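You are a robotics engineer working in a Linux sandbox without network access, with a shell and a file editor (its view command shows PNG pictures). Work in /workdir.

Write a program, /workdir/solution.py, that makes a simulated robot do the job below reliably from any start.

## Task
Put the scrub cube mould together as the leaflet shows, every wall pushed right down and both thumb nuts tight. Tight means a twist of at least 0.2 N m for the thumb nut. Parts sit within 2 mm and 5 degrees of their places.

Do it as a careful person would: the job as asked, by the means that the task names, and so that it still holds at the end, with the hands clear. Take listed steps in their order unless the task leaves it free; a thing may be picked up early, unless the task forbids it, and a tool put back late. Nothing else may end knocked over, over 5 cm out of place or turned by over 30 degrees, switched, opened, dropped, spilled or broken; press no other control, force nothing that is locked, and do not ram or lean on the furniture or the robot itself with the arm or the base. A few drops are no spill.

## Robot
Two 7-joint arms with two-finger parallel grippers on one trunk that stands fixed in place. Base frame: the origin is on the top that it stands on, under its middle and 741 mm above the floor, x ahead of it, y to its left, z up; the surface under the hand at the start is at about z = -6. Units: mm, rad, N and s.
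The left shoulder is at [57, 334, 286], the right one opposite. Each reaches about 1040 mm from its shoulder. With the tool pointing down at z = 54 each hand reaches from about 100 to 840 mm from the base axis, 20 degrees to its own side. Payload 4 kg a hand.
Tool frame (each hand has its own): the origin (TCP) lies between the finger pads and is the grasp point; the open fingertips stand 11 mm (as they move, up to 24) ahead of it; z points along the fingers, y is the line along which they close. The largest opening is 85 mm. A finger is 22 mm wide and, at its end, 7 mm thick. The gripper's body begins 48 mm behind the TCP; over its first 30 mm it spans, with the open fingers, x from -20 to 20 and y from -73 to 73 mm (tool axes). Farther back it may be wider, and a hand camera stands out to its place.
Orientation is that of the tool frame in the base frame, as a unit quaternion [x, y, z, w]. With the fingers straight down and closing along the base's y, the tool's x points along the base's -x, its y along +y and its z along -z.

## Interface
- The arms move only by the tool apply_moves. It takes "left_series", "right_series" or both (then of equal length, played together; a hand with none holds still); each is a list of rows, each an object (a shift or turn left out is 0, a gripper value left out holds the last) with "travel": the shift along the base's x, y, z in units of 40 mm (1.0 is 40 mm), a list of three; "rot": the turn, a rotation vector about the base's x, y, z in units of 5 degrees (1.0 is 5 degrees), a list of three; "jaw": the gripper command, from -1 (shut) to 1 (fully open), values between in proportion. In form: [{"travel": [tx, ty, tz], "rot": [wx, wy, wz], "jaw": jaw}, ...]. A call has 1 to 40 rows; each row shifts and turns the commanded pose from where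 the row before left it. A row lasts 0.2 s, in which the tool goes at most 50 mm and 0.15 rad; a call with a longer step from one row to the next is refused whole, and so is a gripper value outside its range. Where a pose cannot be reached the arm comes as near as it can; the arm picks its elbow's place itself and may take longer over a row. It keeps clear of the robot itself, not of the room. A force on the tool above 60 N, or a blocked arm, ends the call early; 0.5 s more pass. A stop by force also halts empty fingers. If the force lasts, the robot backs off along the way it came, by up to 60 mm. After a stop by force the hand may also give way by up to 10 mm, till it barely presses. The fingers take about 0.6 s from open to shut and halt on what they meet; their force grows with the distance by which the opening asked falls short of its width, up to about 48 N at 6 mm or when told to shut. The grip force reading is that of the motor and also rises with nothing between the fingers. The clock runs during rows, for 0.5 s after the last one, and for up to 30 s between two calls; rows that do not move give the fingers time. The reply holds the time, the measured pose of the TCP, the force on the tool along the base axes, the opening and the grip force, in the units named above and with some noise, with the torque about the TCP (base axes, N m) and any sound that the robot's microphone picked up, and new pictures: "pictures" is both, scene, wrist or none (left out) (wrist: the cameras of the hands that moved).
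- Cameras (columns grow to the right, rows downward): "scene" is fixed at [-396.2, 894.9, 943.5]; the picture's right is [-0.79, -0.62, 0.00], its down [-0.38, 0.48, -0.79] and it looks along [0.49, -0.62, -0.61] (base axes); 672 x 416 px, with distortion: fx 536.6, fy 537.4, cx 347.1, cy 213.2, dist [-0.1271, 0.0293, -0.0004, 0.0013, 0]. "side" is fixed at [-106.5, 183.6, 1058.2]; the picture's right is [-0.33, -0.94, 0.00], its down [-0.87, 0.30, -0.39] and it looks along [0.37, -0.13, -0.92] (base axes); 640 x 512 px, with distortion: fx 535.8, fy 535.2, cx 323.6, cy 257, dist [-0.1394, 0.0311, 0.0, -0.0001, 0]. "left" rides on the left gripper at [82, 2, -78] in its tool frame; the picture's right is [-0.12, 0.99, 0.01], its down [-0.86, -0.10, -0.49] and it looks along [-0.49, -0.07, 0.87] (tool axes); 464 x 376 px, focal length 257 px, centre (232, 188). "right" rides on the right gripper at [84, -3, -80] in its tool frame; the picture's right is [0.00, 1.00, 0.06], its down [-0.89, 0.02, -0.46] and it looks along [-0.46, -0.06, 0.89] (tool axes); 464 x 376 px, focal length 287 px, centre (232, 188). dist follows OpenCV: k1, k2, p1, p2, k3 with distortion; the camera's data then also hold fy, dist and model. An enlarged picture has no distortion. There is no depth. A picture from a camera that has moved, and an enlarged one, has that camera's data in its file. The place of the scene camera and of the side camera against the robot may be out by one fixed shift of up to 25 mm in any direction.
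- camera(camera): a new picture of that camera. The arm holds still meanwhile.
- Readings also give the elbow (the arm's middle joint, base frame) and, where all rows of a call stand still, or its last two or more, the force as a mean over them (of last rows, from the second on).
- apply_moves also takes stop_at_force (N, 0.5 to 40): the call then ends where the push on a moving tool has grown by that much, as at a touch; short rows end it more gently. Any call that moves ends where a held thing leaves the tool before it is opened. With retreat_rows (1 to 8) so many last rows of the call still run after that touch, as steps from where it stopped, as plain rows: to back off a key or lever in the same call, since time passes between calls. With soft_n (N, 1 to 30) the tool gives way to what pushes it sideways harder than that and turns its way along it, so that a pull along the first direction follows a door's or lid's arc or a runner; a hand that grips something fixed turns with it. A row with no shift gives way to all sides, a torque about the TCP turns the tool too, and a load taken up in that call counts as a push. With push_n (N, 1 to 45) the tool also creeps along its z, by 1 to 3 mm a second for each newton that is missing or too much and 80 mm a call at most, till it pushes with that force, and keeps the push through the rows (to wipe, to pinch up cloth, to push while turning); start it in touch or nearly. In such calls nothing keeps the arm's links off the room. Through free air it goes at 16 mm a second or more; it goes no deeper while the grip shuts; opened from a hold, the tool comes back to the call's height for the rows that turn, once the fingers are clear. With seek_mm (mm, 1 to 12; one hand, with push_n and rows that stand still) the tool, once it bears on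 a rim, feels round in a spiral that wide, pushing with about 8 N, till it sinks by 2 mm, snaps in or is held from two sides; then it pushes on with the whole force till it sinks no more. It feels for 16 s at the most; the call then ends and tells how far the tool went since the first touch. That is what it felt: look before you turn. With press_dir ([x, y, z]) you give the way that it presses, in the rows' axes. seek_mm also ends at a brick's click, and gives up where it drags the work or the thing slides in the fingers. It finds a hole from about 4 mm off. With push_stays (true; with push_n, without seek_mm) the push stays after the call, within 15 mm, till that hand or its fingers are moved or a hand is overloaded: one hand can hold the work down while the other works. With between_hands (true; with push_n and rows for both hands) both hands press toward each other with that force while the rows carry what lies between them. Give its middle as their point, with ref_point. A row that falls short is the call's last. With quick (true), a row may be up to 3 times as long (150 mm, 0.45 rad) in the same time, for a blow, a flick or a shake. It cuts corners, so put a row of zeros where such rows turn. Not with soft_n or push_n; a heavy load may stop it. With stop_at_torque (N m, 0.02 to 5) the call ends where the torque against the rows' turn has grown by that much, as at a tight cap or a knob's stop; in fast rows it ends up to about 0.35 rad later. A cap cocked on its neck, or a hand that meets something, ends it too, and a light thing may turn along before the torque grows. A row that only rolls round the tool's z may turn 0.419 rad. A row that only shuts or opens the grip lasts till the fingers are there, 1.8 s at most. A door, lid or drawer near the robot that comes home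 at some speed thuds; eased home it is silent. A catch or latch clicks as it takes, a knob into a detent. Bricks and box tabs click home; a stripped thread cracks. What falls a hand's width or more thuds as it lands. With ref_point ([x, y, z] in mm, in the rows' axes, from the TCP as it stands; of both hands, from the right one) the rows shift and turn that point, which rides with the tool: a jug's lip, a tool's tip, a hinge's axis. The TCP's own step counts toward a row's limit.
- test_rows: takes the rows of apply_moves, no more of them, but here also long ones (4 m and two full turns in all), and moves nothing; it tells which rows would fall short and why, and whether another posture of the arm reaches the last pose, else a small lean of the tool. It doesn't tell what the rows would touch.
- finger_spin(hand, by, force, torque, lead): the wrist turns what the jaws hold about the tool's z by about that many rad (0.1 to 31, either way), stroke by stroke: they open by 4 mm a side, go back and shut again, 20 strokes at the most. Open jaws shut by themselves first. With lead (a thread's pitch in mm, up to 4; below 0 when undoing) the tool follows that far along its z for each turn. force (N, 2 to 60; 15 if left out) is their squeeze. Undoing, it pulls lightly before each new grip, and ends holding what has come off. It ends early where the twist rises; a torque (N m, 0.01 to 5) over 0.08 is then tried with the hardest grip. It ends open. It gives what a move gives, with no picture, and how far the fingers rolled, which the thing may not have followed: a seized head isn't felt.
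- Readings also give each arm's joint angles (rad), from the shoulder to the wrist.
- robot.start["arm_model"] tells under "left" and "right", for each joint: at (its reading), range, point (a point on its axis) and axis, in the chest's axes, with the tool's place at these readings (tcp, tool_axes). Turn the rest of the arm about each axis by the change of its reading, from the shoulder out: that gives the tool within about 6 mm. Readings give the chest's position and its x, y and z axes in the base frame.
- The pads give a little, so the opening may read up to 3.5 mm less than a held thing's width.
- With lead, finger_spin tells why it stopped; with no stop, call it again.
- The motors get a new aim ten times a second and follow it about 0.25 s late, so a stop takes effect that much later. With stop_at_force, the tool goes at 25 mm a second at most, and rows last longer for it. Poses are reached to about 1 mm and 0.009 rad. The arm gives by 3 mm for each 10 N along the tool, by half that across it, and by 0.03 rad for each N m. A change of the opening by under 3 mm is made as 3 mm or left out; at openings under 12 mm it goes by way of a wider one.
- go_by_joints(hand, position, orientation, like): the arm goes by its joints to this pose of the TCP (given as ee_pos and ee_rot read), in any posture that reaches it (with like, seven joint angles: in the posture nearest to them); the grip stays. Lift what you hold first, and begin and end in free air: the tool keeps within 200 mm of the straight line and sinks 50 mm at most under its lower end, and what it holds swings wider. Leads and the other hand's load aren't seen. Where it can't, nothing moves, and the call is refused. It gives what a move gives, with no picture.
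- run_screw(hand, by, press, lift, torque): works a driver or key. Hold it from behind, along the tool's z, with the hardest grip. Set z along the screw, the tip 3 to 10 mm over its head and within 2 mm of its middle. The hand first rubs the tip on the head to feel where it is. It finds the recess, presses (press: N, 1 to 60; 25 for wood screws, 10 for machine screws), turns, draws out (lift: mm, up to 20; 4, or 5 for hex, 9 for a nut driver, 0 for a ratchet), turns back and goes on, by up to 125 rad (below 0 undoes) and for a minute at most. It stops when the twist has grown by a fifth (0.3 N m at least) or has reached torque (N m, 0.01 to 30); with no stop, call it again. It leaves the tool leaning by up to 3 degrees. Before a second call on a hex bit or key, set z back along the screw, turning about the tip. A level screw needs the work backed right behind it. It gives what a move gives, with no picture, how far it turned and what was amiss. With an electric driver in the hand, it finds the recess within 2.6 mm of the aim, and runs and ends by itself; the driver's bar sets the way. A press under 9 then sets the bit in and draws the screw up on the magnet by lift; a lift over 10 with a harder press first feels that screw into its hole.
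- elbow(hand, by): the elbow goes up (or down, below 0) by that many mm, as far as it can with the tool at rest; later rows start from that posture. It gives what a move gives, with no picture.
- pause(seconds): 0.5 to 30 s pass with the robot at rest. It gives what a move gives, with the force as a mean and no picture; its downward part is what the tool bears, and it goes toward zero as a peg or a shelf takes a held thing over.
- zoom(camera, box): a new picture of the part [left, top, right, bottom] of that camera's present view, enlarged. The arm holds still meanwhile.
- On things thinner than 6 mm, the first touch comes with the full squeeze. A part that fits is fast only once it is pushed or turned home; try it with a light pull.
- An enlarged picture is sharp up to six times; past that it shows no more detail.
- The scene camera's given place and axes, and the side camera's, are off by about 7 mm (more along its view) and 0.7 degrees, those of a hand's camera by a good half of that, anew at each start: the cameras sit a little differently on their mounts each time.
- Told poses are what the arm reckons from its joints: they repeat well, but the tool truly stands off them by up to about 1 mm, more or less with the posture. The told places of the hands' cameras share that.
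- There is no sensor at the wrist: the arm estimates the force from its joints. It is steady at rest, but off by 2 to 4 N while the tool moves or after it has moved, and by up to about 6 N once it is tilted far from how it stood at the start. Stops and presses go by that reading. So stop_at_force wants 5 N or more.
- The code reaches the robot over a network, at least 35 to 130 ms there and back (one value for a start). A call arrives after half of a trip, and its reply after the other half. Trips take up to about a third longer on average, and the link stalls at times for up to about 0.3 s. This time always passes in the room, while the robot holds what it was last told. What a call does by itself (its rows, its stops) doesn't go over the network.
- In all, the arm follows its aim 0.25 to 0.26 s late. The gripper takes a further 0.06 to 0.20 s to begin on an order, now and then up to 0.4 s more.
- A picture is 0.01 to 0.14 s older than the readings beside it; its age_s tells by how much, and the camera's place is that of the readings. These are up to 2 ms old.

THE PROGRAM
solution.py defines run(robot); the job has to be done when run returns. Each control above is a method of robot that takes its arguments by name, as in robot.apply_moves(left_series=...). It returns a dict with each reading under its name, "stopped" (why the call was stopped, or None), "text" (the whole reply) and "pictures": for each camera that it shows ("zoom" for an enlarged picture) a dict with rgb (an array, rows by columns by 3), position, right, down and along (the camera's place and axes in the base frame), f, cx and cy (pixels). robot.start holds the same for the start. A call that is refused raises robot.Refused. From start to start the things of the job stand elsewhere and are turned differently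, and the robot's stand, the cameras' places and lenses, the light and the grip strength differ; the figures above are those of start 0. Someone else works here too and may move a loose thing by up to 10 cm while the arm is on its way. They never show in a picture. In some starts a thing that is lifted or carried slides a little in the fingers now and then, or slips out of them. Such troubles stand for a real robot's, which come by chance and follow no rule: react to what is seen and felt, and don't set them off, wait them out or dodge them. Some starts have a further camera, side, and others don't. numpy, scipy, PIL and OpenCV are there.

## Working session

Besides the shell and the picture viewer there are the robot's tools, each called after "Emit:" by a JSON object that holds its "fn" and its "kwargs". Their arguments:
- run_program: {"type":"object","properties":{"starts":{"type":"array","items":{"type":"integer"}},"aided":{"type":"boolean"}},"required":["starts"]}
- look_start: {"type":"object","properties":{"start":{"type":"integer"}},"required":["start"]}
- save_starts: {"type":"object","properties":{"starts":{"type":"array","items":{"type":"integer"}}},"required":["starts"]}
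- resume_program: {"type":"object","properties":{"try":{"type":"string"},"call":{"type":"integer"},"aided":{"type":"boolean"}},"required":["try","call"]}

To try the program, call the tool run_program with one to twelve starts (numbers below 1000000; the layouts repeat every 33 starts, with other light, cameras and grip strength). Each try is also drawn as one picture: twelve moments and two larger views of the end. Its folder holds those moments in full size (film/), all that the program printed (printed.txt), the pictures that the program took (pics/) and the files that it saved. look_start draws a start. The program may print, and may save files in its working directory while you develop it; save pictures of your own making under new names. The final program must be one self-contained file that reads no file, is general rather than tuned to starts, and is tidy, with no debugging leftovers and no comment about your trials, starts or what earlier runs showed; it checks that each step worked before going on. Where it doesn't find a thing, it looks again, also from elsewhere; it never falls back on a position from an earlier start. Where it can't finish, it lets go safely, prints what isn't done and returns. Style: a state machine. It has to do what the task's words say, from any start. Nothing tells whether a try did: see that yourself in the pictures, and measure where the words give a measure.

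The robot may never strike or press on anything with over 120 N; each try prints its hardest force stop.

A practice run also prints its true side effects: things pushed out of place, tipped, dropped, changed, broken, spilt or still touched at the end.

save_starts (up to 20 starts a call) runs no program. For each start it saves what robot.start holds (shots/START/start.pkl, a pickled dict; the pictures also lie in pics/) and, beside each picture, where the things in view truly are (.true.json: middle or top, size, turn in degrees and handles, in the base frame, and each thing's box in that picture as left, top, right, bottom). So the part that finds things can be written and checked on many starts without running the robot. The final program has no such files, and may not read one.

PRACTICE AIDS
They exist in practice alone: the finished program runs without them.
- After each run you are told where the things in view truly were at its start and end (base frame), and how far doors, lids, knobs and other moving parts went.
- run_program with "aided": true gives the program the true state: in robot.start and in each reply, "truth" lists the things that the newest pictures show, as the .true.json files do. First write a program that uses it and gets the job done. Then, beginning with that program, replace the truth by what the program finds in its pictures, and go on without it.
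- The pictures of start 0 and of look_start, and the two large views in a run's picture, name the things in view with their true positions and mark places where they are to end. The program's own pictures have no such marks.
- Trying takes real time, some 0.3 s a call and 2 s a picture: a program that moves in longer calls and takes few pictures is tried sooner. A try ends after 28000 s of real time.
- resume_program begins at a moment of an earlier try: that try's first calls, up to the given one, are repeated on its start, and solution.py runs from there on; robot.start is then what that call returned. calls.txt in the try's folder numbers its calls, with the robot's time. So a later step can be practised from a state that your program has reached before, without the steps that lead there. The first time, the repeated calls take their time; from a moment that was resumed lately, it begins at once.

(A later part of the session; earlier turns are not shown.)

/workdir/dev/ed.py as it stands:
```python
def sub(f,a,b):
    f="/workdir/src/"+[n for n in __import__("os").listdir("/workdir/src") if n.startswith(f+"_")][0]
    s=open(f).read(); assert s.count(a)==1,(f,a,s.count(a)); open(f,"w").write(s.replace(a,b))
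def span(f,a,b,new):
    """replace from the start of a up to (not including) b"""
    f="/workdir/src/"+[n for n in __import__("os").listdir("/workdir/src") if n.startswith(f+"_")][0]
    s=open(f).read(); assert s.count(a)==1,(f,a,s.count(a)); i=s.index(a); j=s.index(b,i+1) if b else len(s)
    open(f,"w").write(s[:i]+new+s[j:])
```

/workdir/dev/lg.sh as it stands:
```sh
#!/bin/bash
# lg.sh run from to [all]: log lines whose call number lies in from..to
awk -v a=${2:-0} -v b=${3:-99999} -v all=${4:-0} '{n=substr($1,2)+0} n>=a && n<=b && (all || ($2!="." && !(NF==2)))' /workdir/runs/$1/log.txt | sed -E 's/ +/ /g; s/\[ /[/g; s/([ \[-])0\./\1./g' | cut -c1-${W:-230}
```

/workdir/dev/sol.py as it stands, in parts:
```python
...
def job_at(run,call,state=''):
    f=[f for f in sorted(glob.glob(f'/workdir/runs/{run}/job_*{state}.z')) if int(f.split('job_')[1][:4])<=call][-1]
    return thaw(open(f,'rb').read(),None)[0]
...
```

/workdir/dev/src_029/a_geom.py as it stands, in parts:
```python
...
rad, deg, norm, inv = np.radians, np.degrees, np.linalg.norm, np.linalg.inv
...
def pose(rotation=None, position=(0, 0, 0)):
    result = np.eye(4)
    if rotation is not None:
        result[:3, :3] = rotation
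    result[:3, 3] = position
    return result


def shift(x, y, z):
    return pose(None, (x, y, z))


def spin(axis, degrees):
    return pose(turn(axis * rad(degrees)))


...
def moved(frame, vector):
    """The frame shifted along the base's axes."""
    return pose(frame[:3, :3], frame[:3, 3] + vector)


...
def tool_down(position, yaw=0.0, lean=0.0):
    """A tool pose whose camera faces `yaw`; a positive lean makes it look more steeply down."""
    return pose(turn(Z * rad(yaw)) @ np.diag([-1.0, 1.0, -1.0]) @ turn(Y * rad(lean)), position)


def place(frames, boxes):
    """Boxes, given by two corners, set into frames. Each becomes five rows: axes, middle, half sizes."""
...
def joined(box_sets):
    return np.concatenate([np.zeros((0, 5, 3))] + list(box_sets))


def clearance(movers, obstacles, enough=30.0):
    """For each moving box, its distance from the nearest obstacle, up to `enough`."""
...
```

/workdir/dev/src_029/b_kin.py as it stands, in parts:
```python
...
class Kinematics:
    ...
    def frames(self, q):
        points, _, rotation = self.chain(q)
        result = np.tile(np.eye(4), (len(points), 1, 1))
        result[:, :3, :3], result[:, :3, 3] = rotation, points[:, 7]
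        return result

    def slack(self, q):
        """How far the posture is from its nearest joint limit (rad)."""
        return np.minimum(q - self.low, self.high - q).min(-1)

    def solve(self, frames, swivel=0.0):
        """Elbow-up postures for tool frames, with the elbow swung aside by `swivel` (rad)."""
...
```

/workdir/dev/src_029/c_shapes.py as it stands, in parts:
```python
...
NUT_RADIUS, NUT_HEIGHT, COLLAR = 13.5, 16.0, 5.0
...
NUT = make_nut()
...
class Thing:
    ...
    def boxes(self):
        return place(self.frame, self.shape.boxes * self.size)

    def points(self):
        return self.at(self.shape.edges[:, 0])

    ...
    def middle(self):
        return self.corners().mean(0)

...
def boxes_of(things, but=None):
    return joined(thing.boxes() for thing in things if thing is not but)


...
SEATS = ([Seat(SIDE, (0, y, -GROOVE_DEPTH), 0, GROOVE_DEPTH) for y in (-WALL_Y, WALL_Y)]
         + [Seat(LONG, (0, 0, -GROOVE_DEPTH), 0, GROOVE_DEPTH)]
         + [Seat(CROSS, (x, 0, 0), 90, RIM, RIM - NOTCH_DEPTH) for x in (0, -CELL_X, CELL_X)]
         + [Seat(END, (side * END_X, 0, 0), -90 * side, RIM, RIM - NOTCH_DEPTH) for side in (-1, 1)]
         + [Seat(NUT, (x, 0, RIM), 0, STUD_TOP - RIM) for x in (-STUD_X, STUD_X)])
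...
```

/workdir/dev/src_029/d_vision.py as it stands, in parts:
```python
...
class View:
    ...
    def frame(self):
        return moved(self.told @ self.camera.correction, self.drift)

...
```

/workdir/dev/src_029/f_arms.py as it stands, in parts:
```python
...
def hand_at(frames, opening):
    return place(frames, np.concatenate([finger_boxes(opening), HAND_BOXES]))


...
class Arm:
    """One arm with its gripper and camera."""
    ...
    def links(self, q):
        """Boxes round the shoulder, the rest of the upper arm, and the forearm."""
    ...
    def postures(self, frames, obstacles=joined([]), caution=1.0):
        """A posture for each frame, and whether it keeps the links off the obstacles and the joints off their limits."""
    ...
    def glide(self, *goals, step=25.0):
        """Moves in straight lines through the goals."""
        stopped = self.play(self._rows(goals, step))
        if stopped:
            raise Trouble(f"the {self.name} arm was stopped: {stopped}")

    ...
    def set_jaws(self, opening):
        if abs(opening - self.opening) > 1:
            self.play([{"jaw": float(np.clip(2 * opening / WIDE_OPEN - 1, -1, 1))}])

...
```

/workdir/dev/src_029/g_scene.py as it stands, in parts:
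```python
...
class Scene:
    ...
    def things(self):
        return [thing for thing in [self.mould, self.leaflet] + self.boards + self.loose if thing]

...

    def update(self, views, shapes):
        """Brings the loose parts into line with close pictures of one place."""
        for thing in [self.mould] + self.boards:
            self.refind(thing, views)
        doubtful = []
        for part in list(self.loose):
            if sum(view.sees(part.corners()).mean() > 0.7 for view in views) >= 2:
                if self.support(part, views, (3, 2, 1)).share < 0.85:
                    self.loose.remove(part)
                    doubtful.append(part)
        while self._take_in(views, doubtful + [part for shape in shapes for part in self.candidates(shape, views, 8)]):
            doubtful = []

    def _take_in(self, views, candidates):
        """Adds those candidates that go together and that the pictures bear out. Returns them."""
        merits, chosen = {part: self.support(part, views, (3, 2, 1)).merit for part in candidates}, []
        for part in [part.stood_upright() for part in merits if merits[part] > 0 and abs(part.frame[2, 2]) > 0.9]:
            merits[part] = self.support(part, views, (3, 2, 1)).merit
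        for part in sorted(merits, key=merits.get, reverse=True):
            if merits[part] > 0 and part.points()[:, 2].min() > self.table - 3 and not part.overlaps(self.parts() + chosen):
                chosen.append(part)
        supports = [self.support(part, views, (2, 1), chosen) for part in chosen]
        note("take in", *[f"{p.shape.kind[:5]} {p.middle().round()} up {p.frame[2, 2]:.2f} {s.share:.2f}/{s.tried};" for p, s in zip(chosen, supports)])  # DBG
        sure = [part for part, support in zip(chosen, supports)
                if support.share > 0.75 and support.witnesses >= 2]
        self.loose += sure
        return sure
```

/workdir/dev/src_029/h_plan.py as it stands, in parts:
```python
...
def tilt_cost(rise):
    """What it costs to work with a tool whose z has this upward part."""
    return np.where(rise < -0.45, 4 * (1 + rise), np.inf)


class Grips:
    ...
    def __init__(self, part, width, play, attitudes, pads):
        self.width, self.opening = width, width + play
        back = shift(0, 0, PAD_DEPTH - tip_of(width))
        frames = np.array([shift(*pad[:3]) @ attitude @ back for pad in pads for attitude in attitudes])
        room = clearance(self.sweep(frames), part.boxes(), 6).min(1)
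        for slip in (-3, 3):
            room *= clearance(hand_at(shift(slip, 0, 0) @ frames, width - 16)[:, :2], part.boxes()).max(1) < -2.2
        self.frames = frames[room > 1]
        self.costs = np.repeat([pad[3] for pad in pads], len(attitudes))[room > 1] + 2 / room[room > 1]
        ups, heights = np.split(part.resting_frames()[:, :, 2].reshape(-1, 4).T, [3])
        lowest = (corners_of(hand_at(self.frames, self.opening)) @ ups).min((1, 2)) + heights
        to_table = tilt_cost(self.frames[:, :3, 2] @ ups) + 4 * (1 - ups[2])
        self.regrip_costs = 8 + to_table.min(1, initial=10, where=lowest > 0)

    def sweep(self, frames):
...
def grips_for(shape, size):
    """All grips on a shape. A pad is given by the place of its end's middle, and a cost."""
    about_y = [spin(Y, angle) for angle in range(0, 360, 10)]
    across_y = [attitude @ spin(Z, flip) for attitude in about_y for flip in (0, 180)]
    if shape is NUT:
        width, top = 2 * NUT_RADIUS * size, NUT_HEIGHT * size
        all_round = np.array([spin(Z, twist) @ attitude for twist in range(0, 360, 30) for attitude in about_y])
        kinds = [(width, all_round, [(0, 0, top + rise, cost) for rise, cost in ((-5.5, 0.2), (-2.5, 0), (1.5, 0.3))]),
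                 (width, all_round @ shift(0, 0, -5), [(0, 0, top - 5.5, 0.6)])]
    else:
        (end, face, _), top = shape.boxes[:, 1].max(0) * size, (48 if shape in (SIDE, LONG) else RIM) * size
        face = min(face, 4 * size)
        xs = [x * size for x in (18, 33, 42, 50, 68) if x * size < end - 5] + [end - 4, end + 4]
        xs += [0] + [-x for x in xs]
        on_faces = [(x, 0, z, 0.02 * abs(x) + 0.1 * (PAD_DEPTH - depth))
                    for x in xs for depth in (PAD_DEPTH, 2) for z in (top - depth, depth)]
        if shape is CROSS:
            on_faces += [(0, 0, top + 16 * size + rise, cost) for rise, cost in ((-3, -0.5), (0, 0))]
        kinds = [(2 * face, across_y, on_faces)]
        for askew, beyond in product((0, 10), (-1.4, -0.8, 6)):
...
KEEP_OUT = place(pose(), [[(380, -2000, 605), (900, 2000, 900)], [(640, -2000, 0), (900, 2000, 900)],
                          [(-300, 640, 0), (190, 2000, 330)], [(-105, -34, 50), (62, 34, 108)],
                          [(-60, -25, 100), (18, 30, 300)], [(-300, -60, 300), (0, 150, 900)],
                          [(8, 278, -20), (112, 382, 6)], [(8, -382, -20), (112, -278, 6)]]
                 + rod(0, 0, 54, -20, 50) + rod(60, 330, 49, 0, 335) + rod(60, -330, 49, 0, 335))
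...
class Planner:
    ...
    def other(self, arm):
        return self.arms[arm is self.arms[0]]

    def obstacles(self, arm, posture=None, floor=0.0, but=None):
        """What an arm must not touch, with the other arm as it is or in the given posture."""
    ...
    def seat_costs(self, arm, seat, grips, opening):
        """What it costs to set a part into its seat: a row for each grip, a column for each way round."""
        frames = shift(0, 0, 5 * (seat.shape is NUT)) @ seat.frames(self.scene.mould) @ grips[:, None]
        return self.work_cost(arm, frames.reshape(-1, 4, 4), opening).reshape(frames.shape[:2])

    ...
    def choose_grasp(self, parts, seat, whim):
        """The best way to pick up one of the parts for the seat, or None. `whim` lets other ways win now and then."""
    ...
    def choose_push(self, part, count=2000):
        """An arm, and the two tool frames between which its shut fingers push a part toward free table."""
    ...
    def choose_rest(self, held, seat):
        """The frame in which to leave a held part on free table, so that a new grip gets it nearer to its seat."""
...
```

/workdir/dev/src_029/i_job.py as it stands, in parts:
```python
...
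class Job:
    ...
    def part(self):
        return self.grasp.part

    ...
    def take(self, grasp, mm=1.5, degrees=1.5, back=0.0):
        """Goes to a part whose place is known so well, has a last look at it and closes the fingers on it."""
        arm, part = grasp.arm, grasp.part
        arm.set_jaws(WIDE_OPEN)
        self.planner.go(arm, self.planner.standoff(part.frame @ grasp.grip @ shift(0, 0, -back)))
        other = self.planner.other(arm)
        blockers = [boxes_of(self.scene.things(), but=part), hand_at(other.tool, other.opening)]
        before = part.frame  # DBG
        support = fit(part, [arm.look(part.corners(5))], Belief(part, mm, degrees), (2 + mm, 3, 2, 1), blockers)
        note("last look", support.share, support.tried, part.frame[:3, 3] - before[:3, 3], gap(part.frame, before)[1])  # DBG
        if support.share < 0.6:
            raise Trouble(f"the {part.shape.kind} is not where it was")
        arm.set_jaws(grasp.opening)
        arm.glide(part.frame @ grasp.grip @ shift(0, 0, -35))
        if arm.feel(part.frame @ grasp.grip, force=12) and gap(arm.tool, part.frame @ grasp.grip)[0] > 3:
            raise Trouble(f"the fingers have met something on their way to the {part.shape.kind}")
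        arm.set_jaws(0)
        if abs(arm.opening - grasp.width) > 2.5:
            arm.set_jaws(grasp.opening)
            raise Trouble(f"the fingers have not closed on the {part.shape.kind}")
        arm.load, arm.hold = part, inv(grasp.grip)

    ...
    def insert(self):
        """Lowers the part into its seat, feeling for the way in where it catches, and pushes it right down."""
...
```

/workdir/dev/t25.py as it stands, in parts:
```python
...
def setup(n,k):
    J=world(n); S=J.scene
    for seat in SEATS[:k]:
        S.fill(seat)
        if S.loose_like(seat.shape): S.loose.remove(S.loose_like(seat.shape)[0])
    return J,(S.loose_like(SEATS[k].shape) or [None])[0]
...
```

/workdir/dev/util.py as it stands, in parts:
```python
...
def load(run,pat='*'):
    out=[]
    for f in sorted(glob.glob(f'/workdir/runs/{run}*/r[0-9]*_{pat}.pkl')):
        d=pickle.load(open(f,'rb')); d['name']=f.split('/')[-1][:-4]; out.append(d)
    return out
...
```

```bash
cd /workdir && python dev/story.py 029_start118 | cut -c1-220 | tail -12; n=$(grep "TROUBLE the left arm was stopped: stopped (" runs/029_start118/log.txt | sed -E 's/^\[([0-9]+).*/\1/'); W=190 dev/lg.sh 029_start118 $((n-12)) $((n+32)) | head -24
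```

```text
85|24 side l c41 @329,409,25 g-0,0,55 z.0,.0,-1.0 o20 L.94/.3 t0 ck.89
113|29 side l c41 @282,409,25 g2,0,55 z-.2,.0,-1.0 o20 L.95/.3 W.84 t-0 ck.93
154|37 long r c41 @234,409,25 g-5,0,54 z.3,.0,-.9 o16 L.94/1.0 !165 SLIP
178|41 long l c41 @234,408,25 g5,0,54 z-.3,.0,-.9 o16 L.91/.4 W.93 t0 ck.84
217|49 cross l c41 @222,-175,30 g-0,0,70 z.0,.0,-1.0 o16 L.89/1.0 t22 ck.83
244|54 cross l c41 @233,-204,30 g-0,0,70 z.0,.0,-1.0 o16 L.86/.5 t-0 ck.92
271|59 cross l c41 @218,-110,31 g-0,0,70 z.0,.0,-1.0 o16 L.89/1.0 t-0 ck.85
297|64 end l c42 @243,-269,22 g-0,20,59 z.0,.0,-1.0 o46 L.94/.6 !306 SLIP
321|68 end r c42 @187,-350,8 g-0,20,59 z.0,.0,-1.0 o46 L.89/.6 t0 ck.90
348|73 end l c42 @245,-278,25 g-0,15,61 z.0,.3,-.9 o46 L.94/1.5 t-0 ck.89
378|78 thumb l c42 @199,372,9 g0,5,31 z0,-.3,-.9 o41 L.88/1.0 t5 ck.86 L.82/1.1 ck.84
611|86 thumb l c42 @200,422,9 g-2,4,31 z.2,-.3,-.9 o41 L.82/1.4 !621 SLIP !632 no hand reaches thumb nut !642 no hand reaches thumb nut !652 no hand reaches thumb nut !662 no hand reaches thumb nut !672 no hand reaches t
[611|86] check thumb nut .84 [-.5 . -.8] 1.48 mould [191.2 60. 13.9] 7.16
[611|86] grasp thumb nut left 41.83 [199.67 422.2 8.81] grip [-2.34 4.05 31.23] [.17 -.3 -.94] 40.51
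[614|87] last look .82 76 [-.33 -.11 -1.38] 1.79
[621|87] TROUBLE the left arm was stopped: stopped (left hand): the held thing left the tool; the commanded pose is now the measured one
[622|87] inspect [233.9 398.2 17.45]
[632|90] take in thumb [61. 403. -1.] up -1.00 .83/127;
[632|90] take in
[632|90] TROUBLE no hand reaches the thumb nut
[633|90] inspect [60.59 402.51 -1.16]
[642|93] take in thumb [61. 402. -1.] up -1.00 .80/219;
[642|93] take in
[642|93] TROUBLE no hand reaches the thumb nut
[643|93] inspect [61.18 402.06 -.87]
[652|96] take in thumb [61. 402. -1.] up -1.00 .79/221;
[652|96] take in
[652|96] TROUBLE no hand reaches the thumb nut
[653|96] inspect [61.24 401.89 -.81]
```

View /workdir/runs/029_start118/film.png

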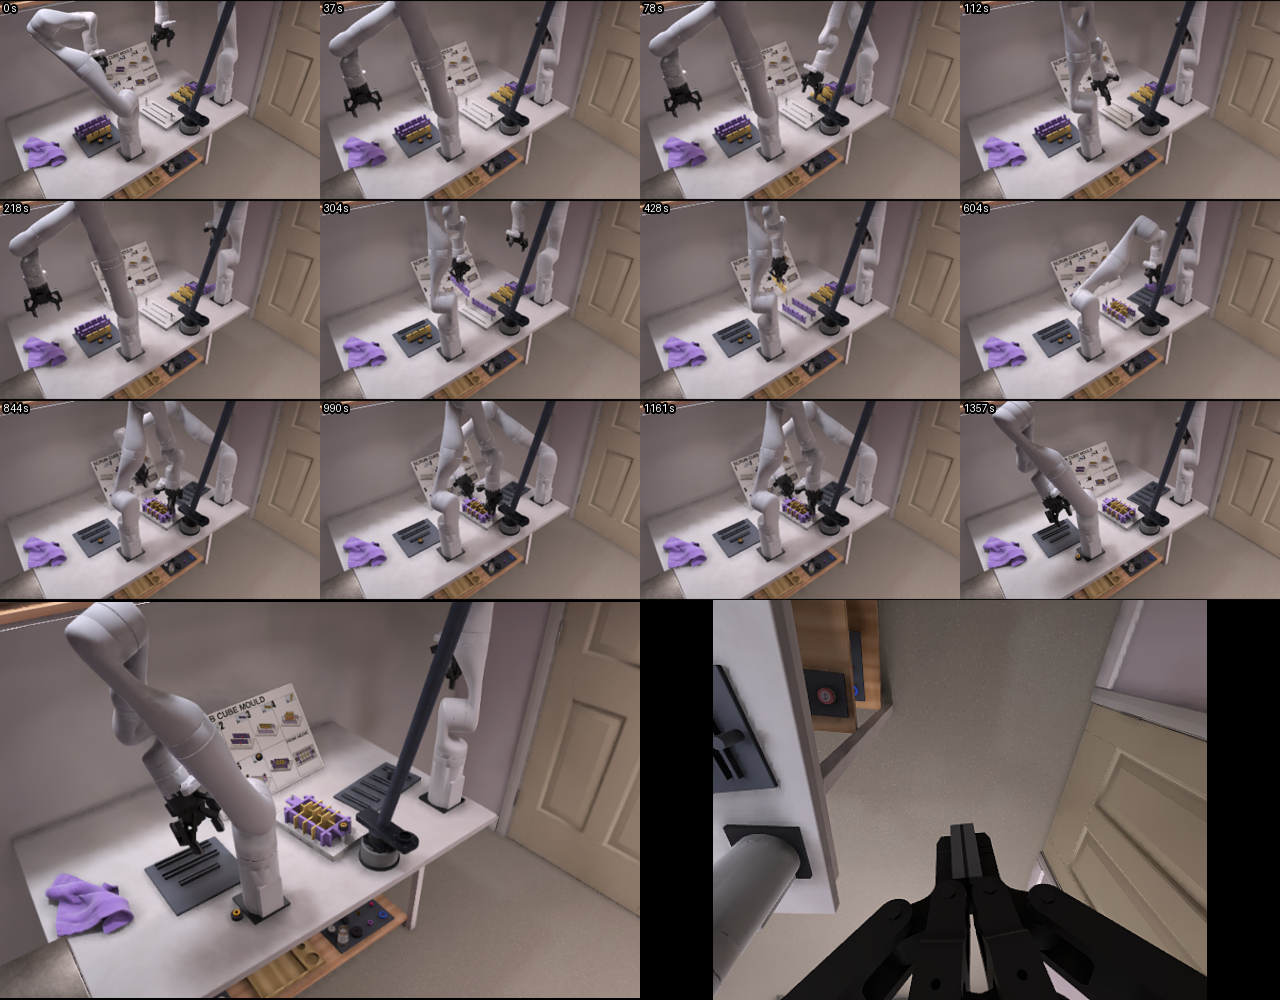

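```bash
cd /workdir && cat src/b_kin.py | sed -n 5,84p; cd dev; cat > v.py <<'EOF'
from sol import *
J=job_at('029_start118',632,'NUDGE'); P=J.planner; nut=J.scene.loose[0]; rng=np.random.default_rng(0)
for arm in J.arms:
    K=arm.kinematics; print(K.low,K.high)
    F=np.array([tool_down(nut.middle(),yaw,lean)@spin(Z,roll)@shift(0,0,-18) for yaw in range(0,360,15) for lean in range(10,86,10) for roll in range(0,360,45)])
    obs=P.obstacles(arm,P.rests[P.other(arm)],but=nut)
    free=clearance(hand_at(F,36),obs,6).min(1)>0
    print(arm.name,'hand free',free.sum()); F=F[free]
    for c in (1,.3,0):
        q,good=arm.postures(F,obs,c); print(c,good.sum(),np.unique(F[good][:,:3,2].round(1),axis=0)[:12].tolist())
EOF
python v.py
```

```text
class Kinematics:
    """Forward and inverse kinematics of one arm, for many postures at once."""

    def __init__(self, model, chest):
        points = np.array(model["point"] + [model["tcp"]], float) + chest
        axes = unit(np.array(model["axis"], float))
        tool = np.array(model["tool_axes"], float).T
        for i, angle in enumerate(model["at"]):
            back = turn(-angle * axes[i])
            points[i + 1:] = (points[i + 1:] - points[i]) @ back.T + points[i]
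            axes[i + 1:] = axes[i + 1:] @ back.T
            tool = back @ tool
        self.points, self.axes, self.tool = points, np.round(axes), np.round(tool)
        self.low, self.high = np.array(model["range"], float).T
        self.shoulder = np.array([points[0, 0], points[0, 1], points[1, 2]])
        self.upper, self.fore, self.hand = np.diff(points[[1, 3, 5, 7], 2])

    def chain(self, q):
        """Joint points with the TCP last, joint axes and tool axes."""
        q = np.atleast_2d(q)
        rotation = np.tile(np.eye(3), (len(q), 1, 1))
        points, axes = [np.tile(self.points[0], (len(q), 1))], []
        for i in range(7):
            axes.append(rotation @ self.axes[i])
            rotation = rotation @ turn(q[:, i, None] * self.axes[i])
            points.append(points[-1] + rotation @ (self.points[i + 1] - self.points[i]))
        return np.stack(points, 1), np.stack(axes, 1), rotation @ self.tool

    def frames(self, q):
        points, _, rotation = self.chain(q)
        result = np.tile(np.eye(4), (len(points), 1, 1))
        result[:, :3, :3], result[:, :3, 3] = rotation, points[:, 7]
        return result

    def slack(self, q):
        """How far the posture is from its nearest joint limit (rad)."""
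        return np.minimum(q - self.low, self.high - q).min(-1)

    def solve(self, frames, swivel=0.0):
        """Elbow-up postures for tool frames, with the elbow swung aside by `swivel` (rad)."""
        frames = np.reshape(frames, (-1, 4, 4))
        reach = frames[:, :3, 3] - self.hand * frames[:, :3, 2] - self.shoulder
        length = norm(reach, axis=1, keepdims=True)
        along = reach / length
        up = unit(Z - along * along[:, 2:])
        swivel = np.reshape(swivel, (-1, 1))
        out = up * np.cos(swivel) + np.cross(along, up) * np.sin(swivel)
        cosine = np.clip((self.upper ** 2 + length ** 2 - self.fore ** 2) / (2 * self.upper * length), -1, 0.9999)
        upper = along * cosine + out * np.sqrt(1 - cosine ** 2)
        fore = unit(reach - self.upper * upper)
        hinge = unit(np.cross(upper, fore))
        first = self._euler(np.stack([np.cross(hinge, upper), hinge, upper], 2))
        flipped = np.abs(first[:, 2]) > np.pi / 2
        first[flipped] = first[flipped] * [1, -1, 1] - np.sign(first[flipped]) * [np.pi, 0, np.pi]
        forearm = np.stack([np.cross(hinge, fore), hinge, fore], 1)
        last = self._euler(forearm @ frames[:, :3, :3] @ self.tool.T)
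        bend = np.arccos(np.clip((upper * fore).sum(1), -1, 1))
        return self.refine(frames, np.c_[first, bend, last] * self.axes.sum(1))

    def refine(self, frames, q, rounds=4):
        """Postures near `q` for the frames, and whether each one reaches its frame."""
        frames, q = np.reshape(frames, (-1, 4, 4)), np.array(np.atleast_2d(q), float)
        for step in range(rounds + 1):
            points, axes, rotation = self.chain(q)
            error = np.c_[frames[:, :3, 3] - points[:, 7],
                          300 * turn_of(frames[:, :3, :3] @ rotation.transpose(0, 2, 1))]
            if step < rounds:
                columns = np.concatenate([np.cross(axes, points[:, 7:] - points[:, :7]), 300 * axes], 2)
                normal = columns.transpose(0, 2, 1) @ columns + 25 * np.eye(6)
                q += np.clip((columns @ np.linalg.solve(normal, error[..., None]))[..., 0], -0.3, 0.3)
        return q, (norm(error, axis=1) < 1.0) & (self.slack(q) > 0)

    @staticmethod
    def _euler(m):
        """Angles about z, y and z, the middle one positive."""
        first = np.arctan2(m[:, 1, 2], m[:, 0, 2])
        middle = np.arccos(np.clip(m[:, 2, 2], -1, 1))
        both = np.arctan2(m[:, 1, 0] - m[:, 0, 1], m[:, 0, 0] + m[:, 1, 1])
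        return np.c_[first, middle, (both - first + np.pi) % (2 * np.pi) - np.pi]
[-3.05 -2.2  -3.05  0.03 -3.05 -2.04 -3.05] [3.05 2.2  3.05 2.53 3.05 2.04 3.05]
left hand free 0
1 0 []
0.3 0 []
0 0 []
[-3.05 -2.2  -3.05  0.03 -3.05 -2.04 -3.05] [3.05 2.2  3.05 2.53 3.05 2.04 3.05]
right hand free 0
1 0 []
0.3 0 []
0 0 []
```

```bash
cd /workdir/dev; cat > v.py <<'EOF'
from sol import *
J=job_at('029_start118',632,'NUDGE'); P=J.planner; nut=J.scene.loose[0]; rng=np.random.default_rng(0)
for arm in J.arms:
    K=arm.kinematics
    F=np.array([tool_down(nut.middle()+4*Z,yaw,lean)@spin(Z,roll)@shift(0,0,-23) for yaw in range(0,360,10) for lean in range(10,86,5) for roll in range(0,360,90)])
    obs=P.obstacles(arm,P.rests[P.other(arm)],but=nut)
    free=clearance(hand_at(F,36),obs,6).min(1)>0
    print(arm.name,'hand free',free.sum(),K.upper,K.fore,K.hand); F=F[free]
    for sw in (0,-.5,.5,-1,1):
        q,good=K.solve(F,sw); good&=clearance(arm.links(q)[:,1:],obs,6).min(1)>3
        z=F[good][:,:3,2]; print(sw,good.sum(),(z.min(0),z.max(0),K.slack(q[good]).max()) if good.any() else '')
EOF
python v.py
```

```text
left hand free 51 420.83251690303035 314.3573922564691 309.5002922195388
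0 9 (array([-0.41, -0.57, -0.82]), array([ 0.41, -0.44, -0.77]), np.float64(0.10170002381592491))
-0.5 11 (array([-0.37, -0.57, -0.87]), array([ 0.41, -0.44, -0.77]), np.float64(0.11641641312225204))
0.5 9 (array([-0.66, -0.57, -0.82]), array([ 0.37, -0.44, -0.5 ]), np.float64(0.35647062771172466))
-1 9 (array([-0.  , -0.56, -0.87]), array([ 0.41, -0.44, -0.77]), np.float64(0.12446844136917035))
1 6 (array([-0.66, -0.56, -0.82]), array([-0.1 , -0.49, -0.5 ]), np.float64(0.3469545052211713))
right hand free 51 420.81959044296906 314.43464522842646 309.500033136851
0 0 
-0.5 0 
0.5 0 
-1 0 
1 0 
```

```bash
cd /workdir/dev; cat > v.py <<'EOF'
from sol import *
J=job_at('029_start118',632,'NUDGE'); P=J.planner; nut=J.scene.loose[0]; arm=J.arms[0]
obs=P.obstacles(arm,P.rests[P.other(arm)],but=nut)
for grips in grips_for(NUT,nut.size):
    F=nut.frame@grips.frames; F=F[F[:,2,2]<-.45]
    free=clearance(hand_at(F,grips.opening),obs,6).min(1)>.5
    print(len(F),free.sum(),'min -z',(-F[free][:,2,2]).min() if free.any() else '',[arm.postures(F[free],obs,c)[1].sum() for c in (1,.3,0)] if free.any() else '')
    tab=clearance(hand_at(F,grips.opening),place(pose(),[[(-500,-2000,-100),(900,2000,J.scene.table)]]),6).min(1)>.5
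    print('   table only',tab.sum(),(-F[tab][:,2,2]).min())
for c in (.3,0):
    Arm.postures.__defaults__=(joined([]),c)
    g=P.choose_grasp([nut],J.seat,0); print(c,g and (g.cost,(nut.frame@g.grip)[:3,2]))
    try: a,s,e=P.choose_push(nut); print(s[:3,2:].T,e[:3,3])
    except Trouble as t: print(t)
EOF
python v.py; sed -n '/^def finger_boxes/,$p' ../src/c_shapes.py
```

```text
468 0 min -z  
def finger_boxes(opening):
    """The gripper's moving parts in the tool frame, the two pads first."""
    pad, tip = opening / 2, tip_of(opening)
    knuckle = 63 + pad / 4
    steps = [(11, 0, 7, 0, 38), (9, 0, 12.5, 8.5, 38), (20, 1, 35, 38, 52), (20, 1, (30 + knuckle - pad) / 2, 52, 70)]
    boxes = [[(-x, side * (pad + inner), tip - back), (x, side * (pad + outer), tip - front)]
             for x, inner, outer, front, back in steps for side in (-1, 1)]
    return np.array(boxes + [[(-20, -knuckle, -100), (20, knuckle, -44)]])Traceback (most recent call last):
  File "/workdir/dev/v.py", line 9, in <module>
    print('   table only',tab.sum(),(-F[tab][:,2,2]).min())
                                    ~~~~~~~~~~~~~~~~~~~~^^
    return umr_minimum(a, axis, None, out, keepdims, initial, where)
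ValueError: zero-size array to reduction operation minimum which has no identity
```

```bash
cd /workdir/dev; sed -i 's/(-F\[tab\]\[:,2,2\]).min())/(-F[tab][:,2,2]).min(initial=9), grips.width, nut.frame[2,2], nut.middle()[2]-J.scene.table)/' v.py; python v.py
```

```text
468 0 min -z  
   table only 0 9.0 28.505483146258754 -0.9998685187760977 6.3851041159556265
468 0 min -z  
   table only 0 9.0 28.505483146258754 -0.9998685187760977 6.3851041159556265
156 0 min -z  
   table only 0 9.0 28.505483146258754 -0.9998685187760977 6.3851041159556265
156 0 min -z  
   table only 0 9.0 28.505483146258754 -0.9998685187760977 6.3851041159556265
0.3 None
no hand reaches the thumb nut
0 None
no hand reaches the thumb nut
```

```bash
cd /workdir/dev; cat > t35.py <<'EOF'
"""chains of regrips for a fallen nut, with height errors"""
from t25 import *
def ev(i):
    rng=np.random.default_rng(i); n=i%33; k=8+i%2; J,part=setup(n,k); P=J.planner; S=J.scene; seat=SEATS[k]
    if part is None: return '-'
    S.loose=[]; roll=(180,90,180,118)[i%4]
    while True:
        part.frame=shift(rng.uniform(120,450),rng.uniform(-300,520),0)@spin(Z,rng.uniform(0,360))@spin(X,roll if roll!=118 else 62)
        part.frame[2,3]+=S.table-part.points()[:,2].min()
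        if clearance(part.boxes(),joined([KEEP_OUT,boxes_of(S.things())])).min()>12: break
    out=f'{roll}:'
    for step in range(6):
        part.frame=moved(part.frame,rng.uniform(-2,1.5)*Z); S.loose=[part]
        if hasattr(S,'set_on_table'): S.set_on_table(part)
        g=P.choose_grasp([part],seat,0)
        if not g: return out+'NONE'
        S.loose=[]; g.arm.load,g.arm.hold=part,inv(g.grip); out+=f'{deg(np.arccos(-(part.frame@g.grip)[2,2])):.0f}'
        if np.isfinite(P.seat_costs(g.arm,seat,g.grip[None],g.opening)).any(): return out+f'>seat{deg(np.arccos(-g.grip[2,2])):.0f}'
        try: part.frame=P.choose_rest(g,seat)
        except Trouble: return out+'NOREST'
        g.arm.load=None; out+=f'>r{deg(np.arccos(part.frame[2,2])):.0f},'
    return out+'LOOP'
if __name__=='__main__': print(' '.join(Pool(2).map(ev,range(32),1)))
EOF
time python t35.py
```

```text
180:NONE 90:30>seat60 180:NONE 118:12>seat50 180:NONE 90:40>seat50 180:0>r180,0>rnan,nan>rnan,nan>rnan,nan>r180,0>rnan,LOOP 118:22>seat40 180:10>r180,0>rnan,nan>r180,0>r180,0>rnan,NONE 90:40>seat50 180:0>rnan,nan>rnan,nan>r180,0>r180,0>r180,0>rnan,LOOP 118:22>seat40 180:NONE 90:30>seat60 180:0>rnan,nan>rnan,nan>rnan,nan>rnan,nan>r180,NONE 118:22>seat40 180:0>rnan,nan>rnan,NONE 90:40>seat50 180:NONE 118:26>r90,40>seat50 180:NONE 90:30>seat60 180:0>rnan,nan>r180,NONE 118:22>seat40 180:nan>rnan,NONE 90:10>r90,40>seat50 180:0>rnan,NONE 118:22>seat40 180:NONE 90:nan>r90,30>seat60 180:0>rnan,NONE 118:2>rnan,nan>seatnan/workdir/dev/t35.py:21: RuntimeWarning: invalid value encountered in arccos
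  g.arm.load=None; out+=f'>r{deg(np.arccos(part.frame[2,2])):.0f},'
/workdir/dev/t35.py:17: RuntimeWarning: invalid value encountered in arccos
  S.loose=[]; g.arm.load,g.arm.hold=part,inv(g.grip); out+=f'{deg(np.arccos(-(part.frame@g.grip)[2,2])):.0f}'
/workdir/dev/t35.py:21: RuntimeWarning: invalid value encountered in arccos
  g.arm.load=None; out+=f'>r{deg(np.arccos(part.frame[2,2])):.0f},'
/workdir/dev/t35.py:17: RuntimeWarning: invalid value encountered in arccos
  S.loose=[]; g.arm.load,g.arm.hold=part,inv(g.grip); out+=f'{deg(np.arccos(-(part.frame@g.grip)[2,2])):.0f}'
/workdir/dev/t35.py:18: RuntimeWarning: invalid value encountered in arccos
  if np.isfinite(P.seat_costs(g.arm,seat,g.grip[None],g.opening)).any(): return out+f'>seat{deg(np.arccos(-g.grip[2,2])):.0f}'

real	1m25.246s
user	2m20.193s
sys	0m10.388s
```

```bash
cd /workdir && cat > /tmp/e1.py <<'EOF'
import sys; sys.path.insert(0,'/workdir/dev')
from ed import *
span('h','        width, top = 2 * NUT_RADIUS * size, NUT_HEIGHT * size','''    else:
        (end, face, _)''','''        width, middle = 2 * NUT_RADIUS * size, (COLLAR + NUT_HEIGHT) * size / 2
        all_round = np.array([spin(Z, twist) @ attitude for twist in range(0, 360, 30) for attitude in about_y])
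        costs = {7: 0.3, 3: 0, 0: 0.2, -7: 0.4, -10: 0.6, -12: 0.9}
        kinds = [(width, all_round, [(0, 0, middle + rise, cost) for rise, cost in costs.items()]),
                 (width, all_round @ shift(0, 0, -5), [(0, 0, middle, 0.6)])]
''')
sub('g','''        self.loose += sure
''','''        for part in sure:
            self.set_on_table(part)
        self.loose += sure
''')
sub('g','''    def update(self, views, shapes):''','''    def set_on_table(self, part):
        """Raises a part that the pictures have put a little into the table."""
        part.frame = moved(part.frame, max(self.table - part.points()[:, 2].min(), 0) * Z)

    def update(self, views, shapes):''')
sub('i','''        arm.set_jaws(grasp.opening)
        arm.glide(part.frame @ grasp.grip @ shift(0, 0, -35))''','''        self.scene.set_on_table(part)
        arm.set_jaws(grasp.opening)
        arm.glide(part.frame @ grasp.grip @ shift(0, 0, -35))''')
EOF
python /tmp/e1.py; cd dev; sed -i 's/np.arccos(/ac(/g; s/^def ev/ac=lambda v:np.arccos(np.clip(v,-1,1))\ndef ev/' t35.py; time python t35.py
```

```text
180:0>r180,0>r180,0>r180,0>r180,0>r180,0>r180,LOOP 90:40>seat50 180:0>r180,0>r180,0>r180,0>r180,0>r180,0>r180,LOOP 118:12>seat50 180:40>r90,50>seat40 90:40>seat50 180:0>r180,60>r90,40>seat50 118:22>seat40 180:50>r90,40>seat50 90:40>seat50 180:0>r180,0>r180,0>r180,0>r180,0>r180,0>r180,LOOP 118:22>seat40 180:10>r180,0>r180,0>r180,0>r180,0>r180,0>r180,LOOP 90:30>seat60 180:60>r90,50>seat40 118:22>seat40 180:0>r180,60>r90,40>seat50 90:40>seat50 180:20>r180,0>r180,0>r180,0>r180,0>r180,0>r180,LOOP 118:26>r90,40>seat50 180:50>r90,40>seat50 90:30>seat60 180:0>r180,0>r180,0>r180,0>r180,0>r180,0>r180,LOOP 118:22>seat40 180:0>r180,60>r90,40>seat50 90:10>r90,40>seat50 180:0>r180,0>r180,0>r180,0>r180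,0>r180,0>r180,LOOP 118:22>seat40 180:40>r90,30>seat60 90:0>r90,30>seat60 180:0>r180,0>r180,0>r180,0>r180,0>r180,0>r180,LOOP 118:2>r0,0>seat0
real	4m32.386s
user	8m7.493s
sys	0m35.214s
```

```bash
cd /workdir && cat > /tmp/e1.py <<'EOF'
import sys; sys.path.insert(0,'/workdir/dev')
from ed import *
sub('h','''        to_table = tilt_cost(self.frames[:, :3, 2] @ ups) + 4 * (1 - ups[2])
        self.regrip_costs = 8 + to_table.min(1, initial=10, where=lowest > 0)
''','''        righting = 10 if part.shape is NUT else 4      # what it costs to turn it up by a quarter later on
        to_table = tilt_cost(self.frames[:, :3, 2] @ ups) + righting * (1 - ups[2])
        self.regrip_costs = 8 + to_table.min(1, initial=2.5 * righting, where=lowest > 0)
''')
EOF
python /tmp/e1.py; cd dev; sed -i 's/range(32),1/range(0,32,2),1/' t35.py; time python t35.py; cat x_drop.py
```

```text
180:0>r180,0>r180,0>r180,0>r180,0>r180,0>r180,LOOP 180:0>r180,0>r180,0>r180,0>r180,0>r180,0>r180,LOOP 180:40>r90,40>seat50 180:0>r180,60>r90,40>seat50 180:50>r90,40>seat50 180:0>r180,0>r180,0>r180,0>r180,0>r180,0>r180,LOOP 180:10>r180,0>r180,0>r180,0>r180,0>r180,0>r180,LOOP 180:60>r90,40>seat50 180:0>r180,60>r90,40>seat50 180:20>r180,0>r180,0>r180,0>r180,0>r180,0>r180,LOOP 180:50>r90,40>seat50 180:0>r180,0>r180,0>r180,0>r180,0>r180,0>r180,LOOP 180:0>r180,60>r90,40>seat50 180:0>r180,0>r180,0>r180,0>r180,0>r180,0>r180,LOOP 180:40>r90,30>seat60 180:0>r180,0>r180,0>r180,0>r180,0>r180,0>r180,LOOP
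_pick, _regrip = Job.pick, Job.regrip
def pick(self):
    state = _pick(self)
    if self.visits[State.PICK] == 1 and state is State.CARRY:
        arm = self.arm
        rnd = np.random.default_rng(int(abs(arm.tool[0, 3]) * 100))
        f = rnd.choice([0.15, 0.75]) * rnd.random()
        goal = arm.tool.copy()
        goal[:2, 3] += f * (self.scene.mould.middle() - goal[:3, 3])[:2]
        with suppress(Trouble):
            self.planner.go(arm, goal)
        note("TEST DROP", f, arm.tool[:3, 3])
        arm.set_jaws(self.grasp.width + 8)
        self.link.call("pause", seconds=0.6)
        arm.set_jaws(0)
        raise Trouble("test drop")
    return state
def regrip(self):
    raise Enough
Job.pick, Job.regrip = pick, regrip
def run(robot):
    with suppress(Enough):
        Job(robot).run()
real	3m42.372s
user	6m29.082s
sys	0m25.618s
```

```bash
cd /workdir; python dev/story.py 029_start120 | cut -c1-200 | sed -n 4,12p; grep -B3 "met something" runs/029_start121/log.txt | cut -c1-250;  n=$(grep -m1 "TROUBLE" runs/029_start122/log.txt | sed -E 's/^\[([0-9]+).*/\1/'); W=330 dev/lg.sh 029_start122 $((n-8)) $((n)) 1 | cut -c1-330 | sed -n '1,7p;$p'; grep -c REFUSED runs/029_*/log.txt
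```

```text
150|37 long r c41 @277,280,25 g-0,0,49 z.0,.0,-1.0 o16 L.95/1.0 t-0 ck.94
181|42 cross l c41 @272,-277,30 g-0,0,64 z.0,.0,-1.0 o16 L.91/.2 W.90 !208 SLIP
220|49 cross l c41 @266,-312,30 g-0,0,64 z.0,.0,-1.0 o11 L.88/.3 t-1 ck.85
251|54 cross r c41 @281,-338,30 g2,0,64 z-.2,.0,-1.0 o16 L.79/.5 W.90 t-0 ck.85
293|62 cross l c55 @374,44,-3 g31,22,19 z.0,-1.0,.0 o50 L.89/.8 !304 fingers have not closed on
316|66 cross l c55 @376,39,-3 g39,22,19 z.0,-1.0,.0 o50 L.88/.4 !324 fingers have not closed on
337 NUDGE
352|73 cross l c55 @315,105,-3 g-31,22,19 z.0,-1.0,.0 o50 L.85/.8 !360 fingers have not closed on
372|77 cross r c56 @313,111,-3 g31,22,19 z.0,-1.0,.0 o50 L.86/.6 !382 fingers have not closed on
[441|73]    . apply r 963.8 {} [219.6, 209.7, 115.9] F [0.3, 2.0, -0.9] Tz 0.08 w 38.0 
[442|73]    . apply r 965.0 {} [217.5, 210.1, 60.4] F [1.5, 1.4, -0.4] Tz -0.02 w 38.0 
[443|73]    . apply r 967.4 {'stop_at_force': 12} [217.8, 211.4, 37.0] F [0.4, 0.7, 3.8] Tz -0.13 w 38.0  stopped in row 8 (right hand): the force on the tool changed by as much as was asked; the commanded pose now lies on the row's line, as far alon
[444|73] TROUBLE the fingers have met something on their way to the thumb nut
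[337|72] . go_by l 706.7 {} [302.2, -123.4, 159.5] F [.3, .7, -2.2] Tz .1 w 84.8 .04
[340|73] last look .9 76 [-.14 .39 -1.08] .01
[340|73] . apply l 709.5 {} [302.5, -123.0, 159.9] F [.4, .9, -2.0] Tz .1 w 40.4 
[341|73] . apply l 710.5 {} [302.3, -123.2, 133.1] F [-2.6, .1, -1.3] Tz .04 w 40.4 
[342|73] . apply l 712.5 {'stop_at_force': 12} [302.3, -122.6, 98.6] F [-.2, -.1, -1.8] Tz -.01 w 40.4 
[343|73] . apply l 713.5 {} [302.2, -122.8, 99.6] F [-.1, -.4, -2.3] Tz .08 w 28.4 
[344|73] STEADY
[345|73] RECOVER
runs/029_start103/log.txt:0
runs/029_start105/log.txt:1
runs/029_start118/log.txt:0
runs/029_start119/log.txt:0
runs/029_start120/log.txt:0
runs/029_start121/log.txt:0
runs/029_start122/log.txt:0
```

```bash
cd /workdir; grep " cal \|table" runs/029_start120/log.txt | cut -c1-150; for n in 304 324 360 382; do W=110 dev/lg.sh 029_start120 $((n-3)) $((n-1)) 1 | grep "apply"; done;  python dev/story.py 029_start120 | cut -c1-200 | sed -n 13,15p; W=110 dev/lg.sh 029_start120 395 408 1 | grep -v go_by
```

```text
[48|13] cal right 939.29 [249.57 -90.85  13.99] [ 0.57  2.64 -8.04]
[65|18] cal left 937.46 [249.87 -90.86  14.14] [ 3.78 -4.99 -3.86]
[65|18] leaflet [ 448. -172.   -4.] boards [ 281.33 -357.19   13.68] [291.35 280.24   3.  ] table -4.8
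[301|63] . apply l 637.8 {'stop_at_force': 12} [404.3, 57.6, 19.1] F [-1.4, -1.0, 1.9] Tz .07 w 49.3 
[302|63] . apply l 639.4 {} [405.5, 57.3, 22.6] F [.5, 1.4, 6.5] Tz -.03 w .0 
[303|63] . apply l 641.0 {} [405.6, 57.3, 22.7] F [.6, .1, .3] Tz .24 w 49.6 
[321|67] . apply l 675.0 {'stop_at_force': 12} [413.2, 53.5, 19.0] F [.2, -.2, 1.6] Tz .14 w 49.3 
[322|67] . apply l 676.2 {} [414.3, 52.2, 22.5] F [-.5, .0, 7.5] Tz .36 w .0 
[323|67] . apply l 677.9 {} [414.2, 52.3, 22.5] F [-.8, -.2, -.1] Tz .23 w 49.3 
[357|74] . apply l 758.3 {'stop_at_force': 12} [283.0, 102.6, 20.3] F [-.8, .4, 2.4] Tz .17 w 49.3 
[358|74] . apply l 759.8 {} [283.4, 102.0, 22.6] F [-1.1, .0, 4.0] Tz -.03 w .0 
[359|74] . apply l 761.4 {} [283.4, 102.1, 22.3] F [-1.1, .8, -1.3] Tz .1 w 49.3 
[379|78] . apply r 799.0 {'stop_at_force': 12} [340.8, 128.1, 19.5] F [-.3, -1.0, .3] Tz .03 w 49.3 
[380|78] . apply r 800.6 {} [341.6, 127.9, 22.5] F [.5, -1.2, 4.2] Tz .01 w .0 
[381|78] . apply r 802.3 {} [341.7, 127.7, 22.8] F [.0, .0, -1.8] Tz .09 w 49.6 
395 NUDGE
410|84 cross l c56 @247,90,-3 g31,22,19 z.0,-1.0,.0 o50 L.91/.6 HO419 L.77/1.6 W.81 t-1 ck.90
468|94 end r c42 @285,-458,22 g-0,28,48 z.0,.0,-1.0 o42 L.91/.7 t-0 ck.84
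[395|81] take in cross [316. 105. -3.] up .00 .92/291;
[395|81] take in
[395|81] FIND
[395|81] PICK
[395|81] NUDGE
[395|81] nudge left [315.84 104.96 -3.09] [382.56 127.71 20.23] [306.36 109.81 20.23] [. . -1.]
[395|81] . apply l 834.2 {} [391.6, 95.4, 165.0] F [-1.7, 1.3, -.9] Tz .13 w .0 
[397|81] . apply l 846.3 {'stop_at_force': 10} [305.5, 110.2, 19.7] F [-.1, 1.0, -.7] Tz .01 w .0 
[398|81] . apply l 847.7 {} [306.0, 110.3, 40.2] F [-1.0, .0, -1.4] Tz .12 w .0 
[399|81] . apply l 849.1 {} [305.5, 110.2, 119.9] F [-.4, -.5, -1.9] Tz .17 w .0 
[400|81] FIND
[400|81] INSPECT
[400|81] inspect [315.84 104.96 -3.09]
[400|81] . apply l 850.8 {} [305.6, 110.1, 119.5] F [-.5, -.4, -2.0] Tz .17 w 85.1 
```

```bash
cd /workdir && cat > /tmp/e1.py <<'EOF'
import sys; sys.path.insert(0,'/workdir/dev')
from ed import *
span('h','        costs = {7: 0.3, 3: 0,','''    else:
        (end, face, _)''','''        kinds = [(width, all_round @ shift(0, 0, -back), [(0, 0, middle + rise, cost) for rise, cost in costs.items()])
                 for back, costs in ((0, {7: 0.3, 3: 0, 0: 0.2}), (5, {0: 0.6, -4: 0.8, -6.5: 1, -8.5: 1.4}))]
''')
EOF
python /tmp/e1.py; cd dev; time python t35.py
```

```text
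180:30>r90,40>seat50 180:60>r90,30>seat60 180:30>r90,40>seat50 180:30>r90,40>seat50 180:30>r90,40>seat50 180:30>r90,40>seat50 180:30>r90,40>seat50 180:30>r90,40>seat50 180:30>r90,40>seat50 180:30>r90,40>seat50 180:30>r90,40>seat50 180:30>r90,40>seat50 180:30>r90,40>seat50 180:30>r90,30>seat60 180:30>r90,40>seat50 180:30>r90,30>seat60
real	1m30.717s
user	2m50.133s
sys	0m8.049s
```

```bash
cd /workdir; W=110 dev/lg.sh 029_start120 412 419 1 | grep apply; cat runs/029_start120/film/*.json 2>/dev/null | head -5; python - <<'EOF'
import json,glob
for f in glob.glob('/workdir/shots/21/*/*side*.true.json')+glob.glob('/workdir/shots/21/*/*scene*.true.json'):
    for t in json.load(open(f)):
        if 'base' in t['name']: print(t)
    break
EOF
python dev/story.py 024_start4 | head -3 | cut -c1-150; grep -A1 "stop_at_force': 12" runs/024_start4/log.txt | head -2 | cut -c1-130; grep table runs/023_start4/log.txt | cut -c1-150
```

```text
[413|85] . apply l 876.6 {} [275.8, 103.4, 120.2] F [.2, -.2, .2] Tz .1 w 49.3 
[414|85] . apply l 877.8 {} [275.2, 104.1, 52.9] F [-.4, .4, .3] Tz .21 w 49.3 
[415|85] . apply l 879.8 {'stop_at_force': 12} [274.7, 103.3, 18.5] F [-.3, .8, 1.2] Tz .13 w 49.3 
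[416|85] . apply l 881.5 {} [274.8, 103.4, 19.0] F [.3, .7, .6] Tz .24 w 37.8 
[417|85] . apply l 883.0 {} [274.7, 103.4, 39.0] F [-.5, .2, -2.1] Tz .03 w 37.8 
[418|85] . apply l 884.5 {} [274.7, 103.2, 121.7] F [-.9, -.2, -2.7] Tz .12 w 37.8 

[8|1]    . apply l 1230.5 {'stop_at_force': 12} [317.1, -58.7, 19.8] F [1.0, 1.8, -0.2] Tz 0.02 w 54.4 
[9|1]    . apply l 1232.0 {} [317.0, -58.8, 19.7] F [1.0, 1.8, -0.2] Tz 0.02 w 42.4 
[66|18] leaflet [488. -28.  -4.] boards [ 267.36 -252.87   16.46] [246.08 403.48   6.04] table -3.69Traceback (most recent call last):
  File "<stdin>", line 4, in <module>
TypeError: string indices must be integers, not 'str'
```

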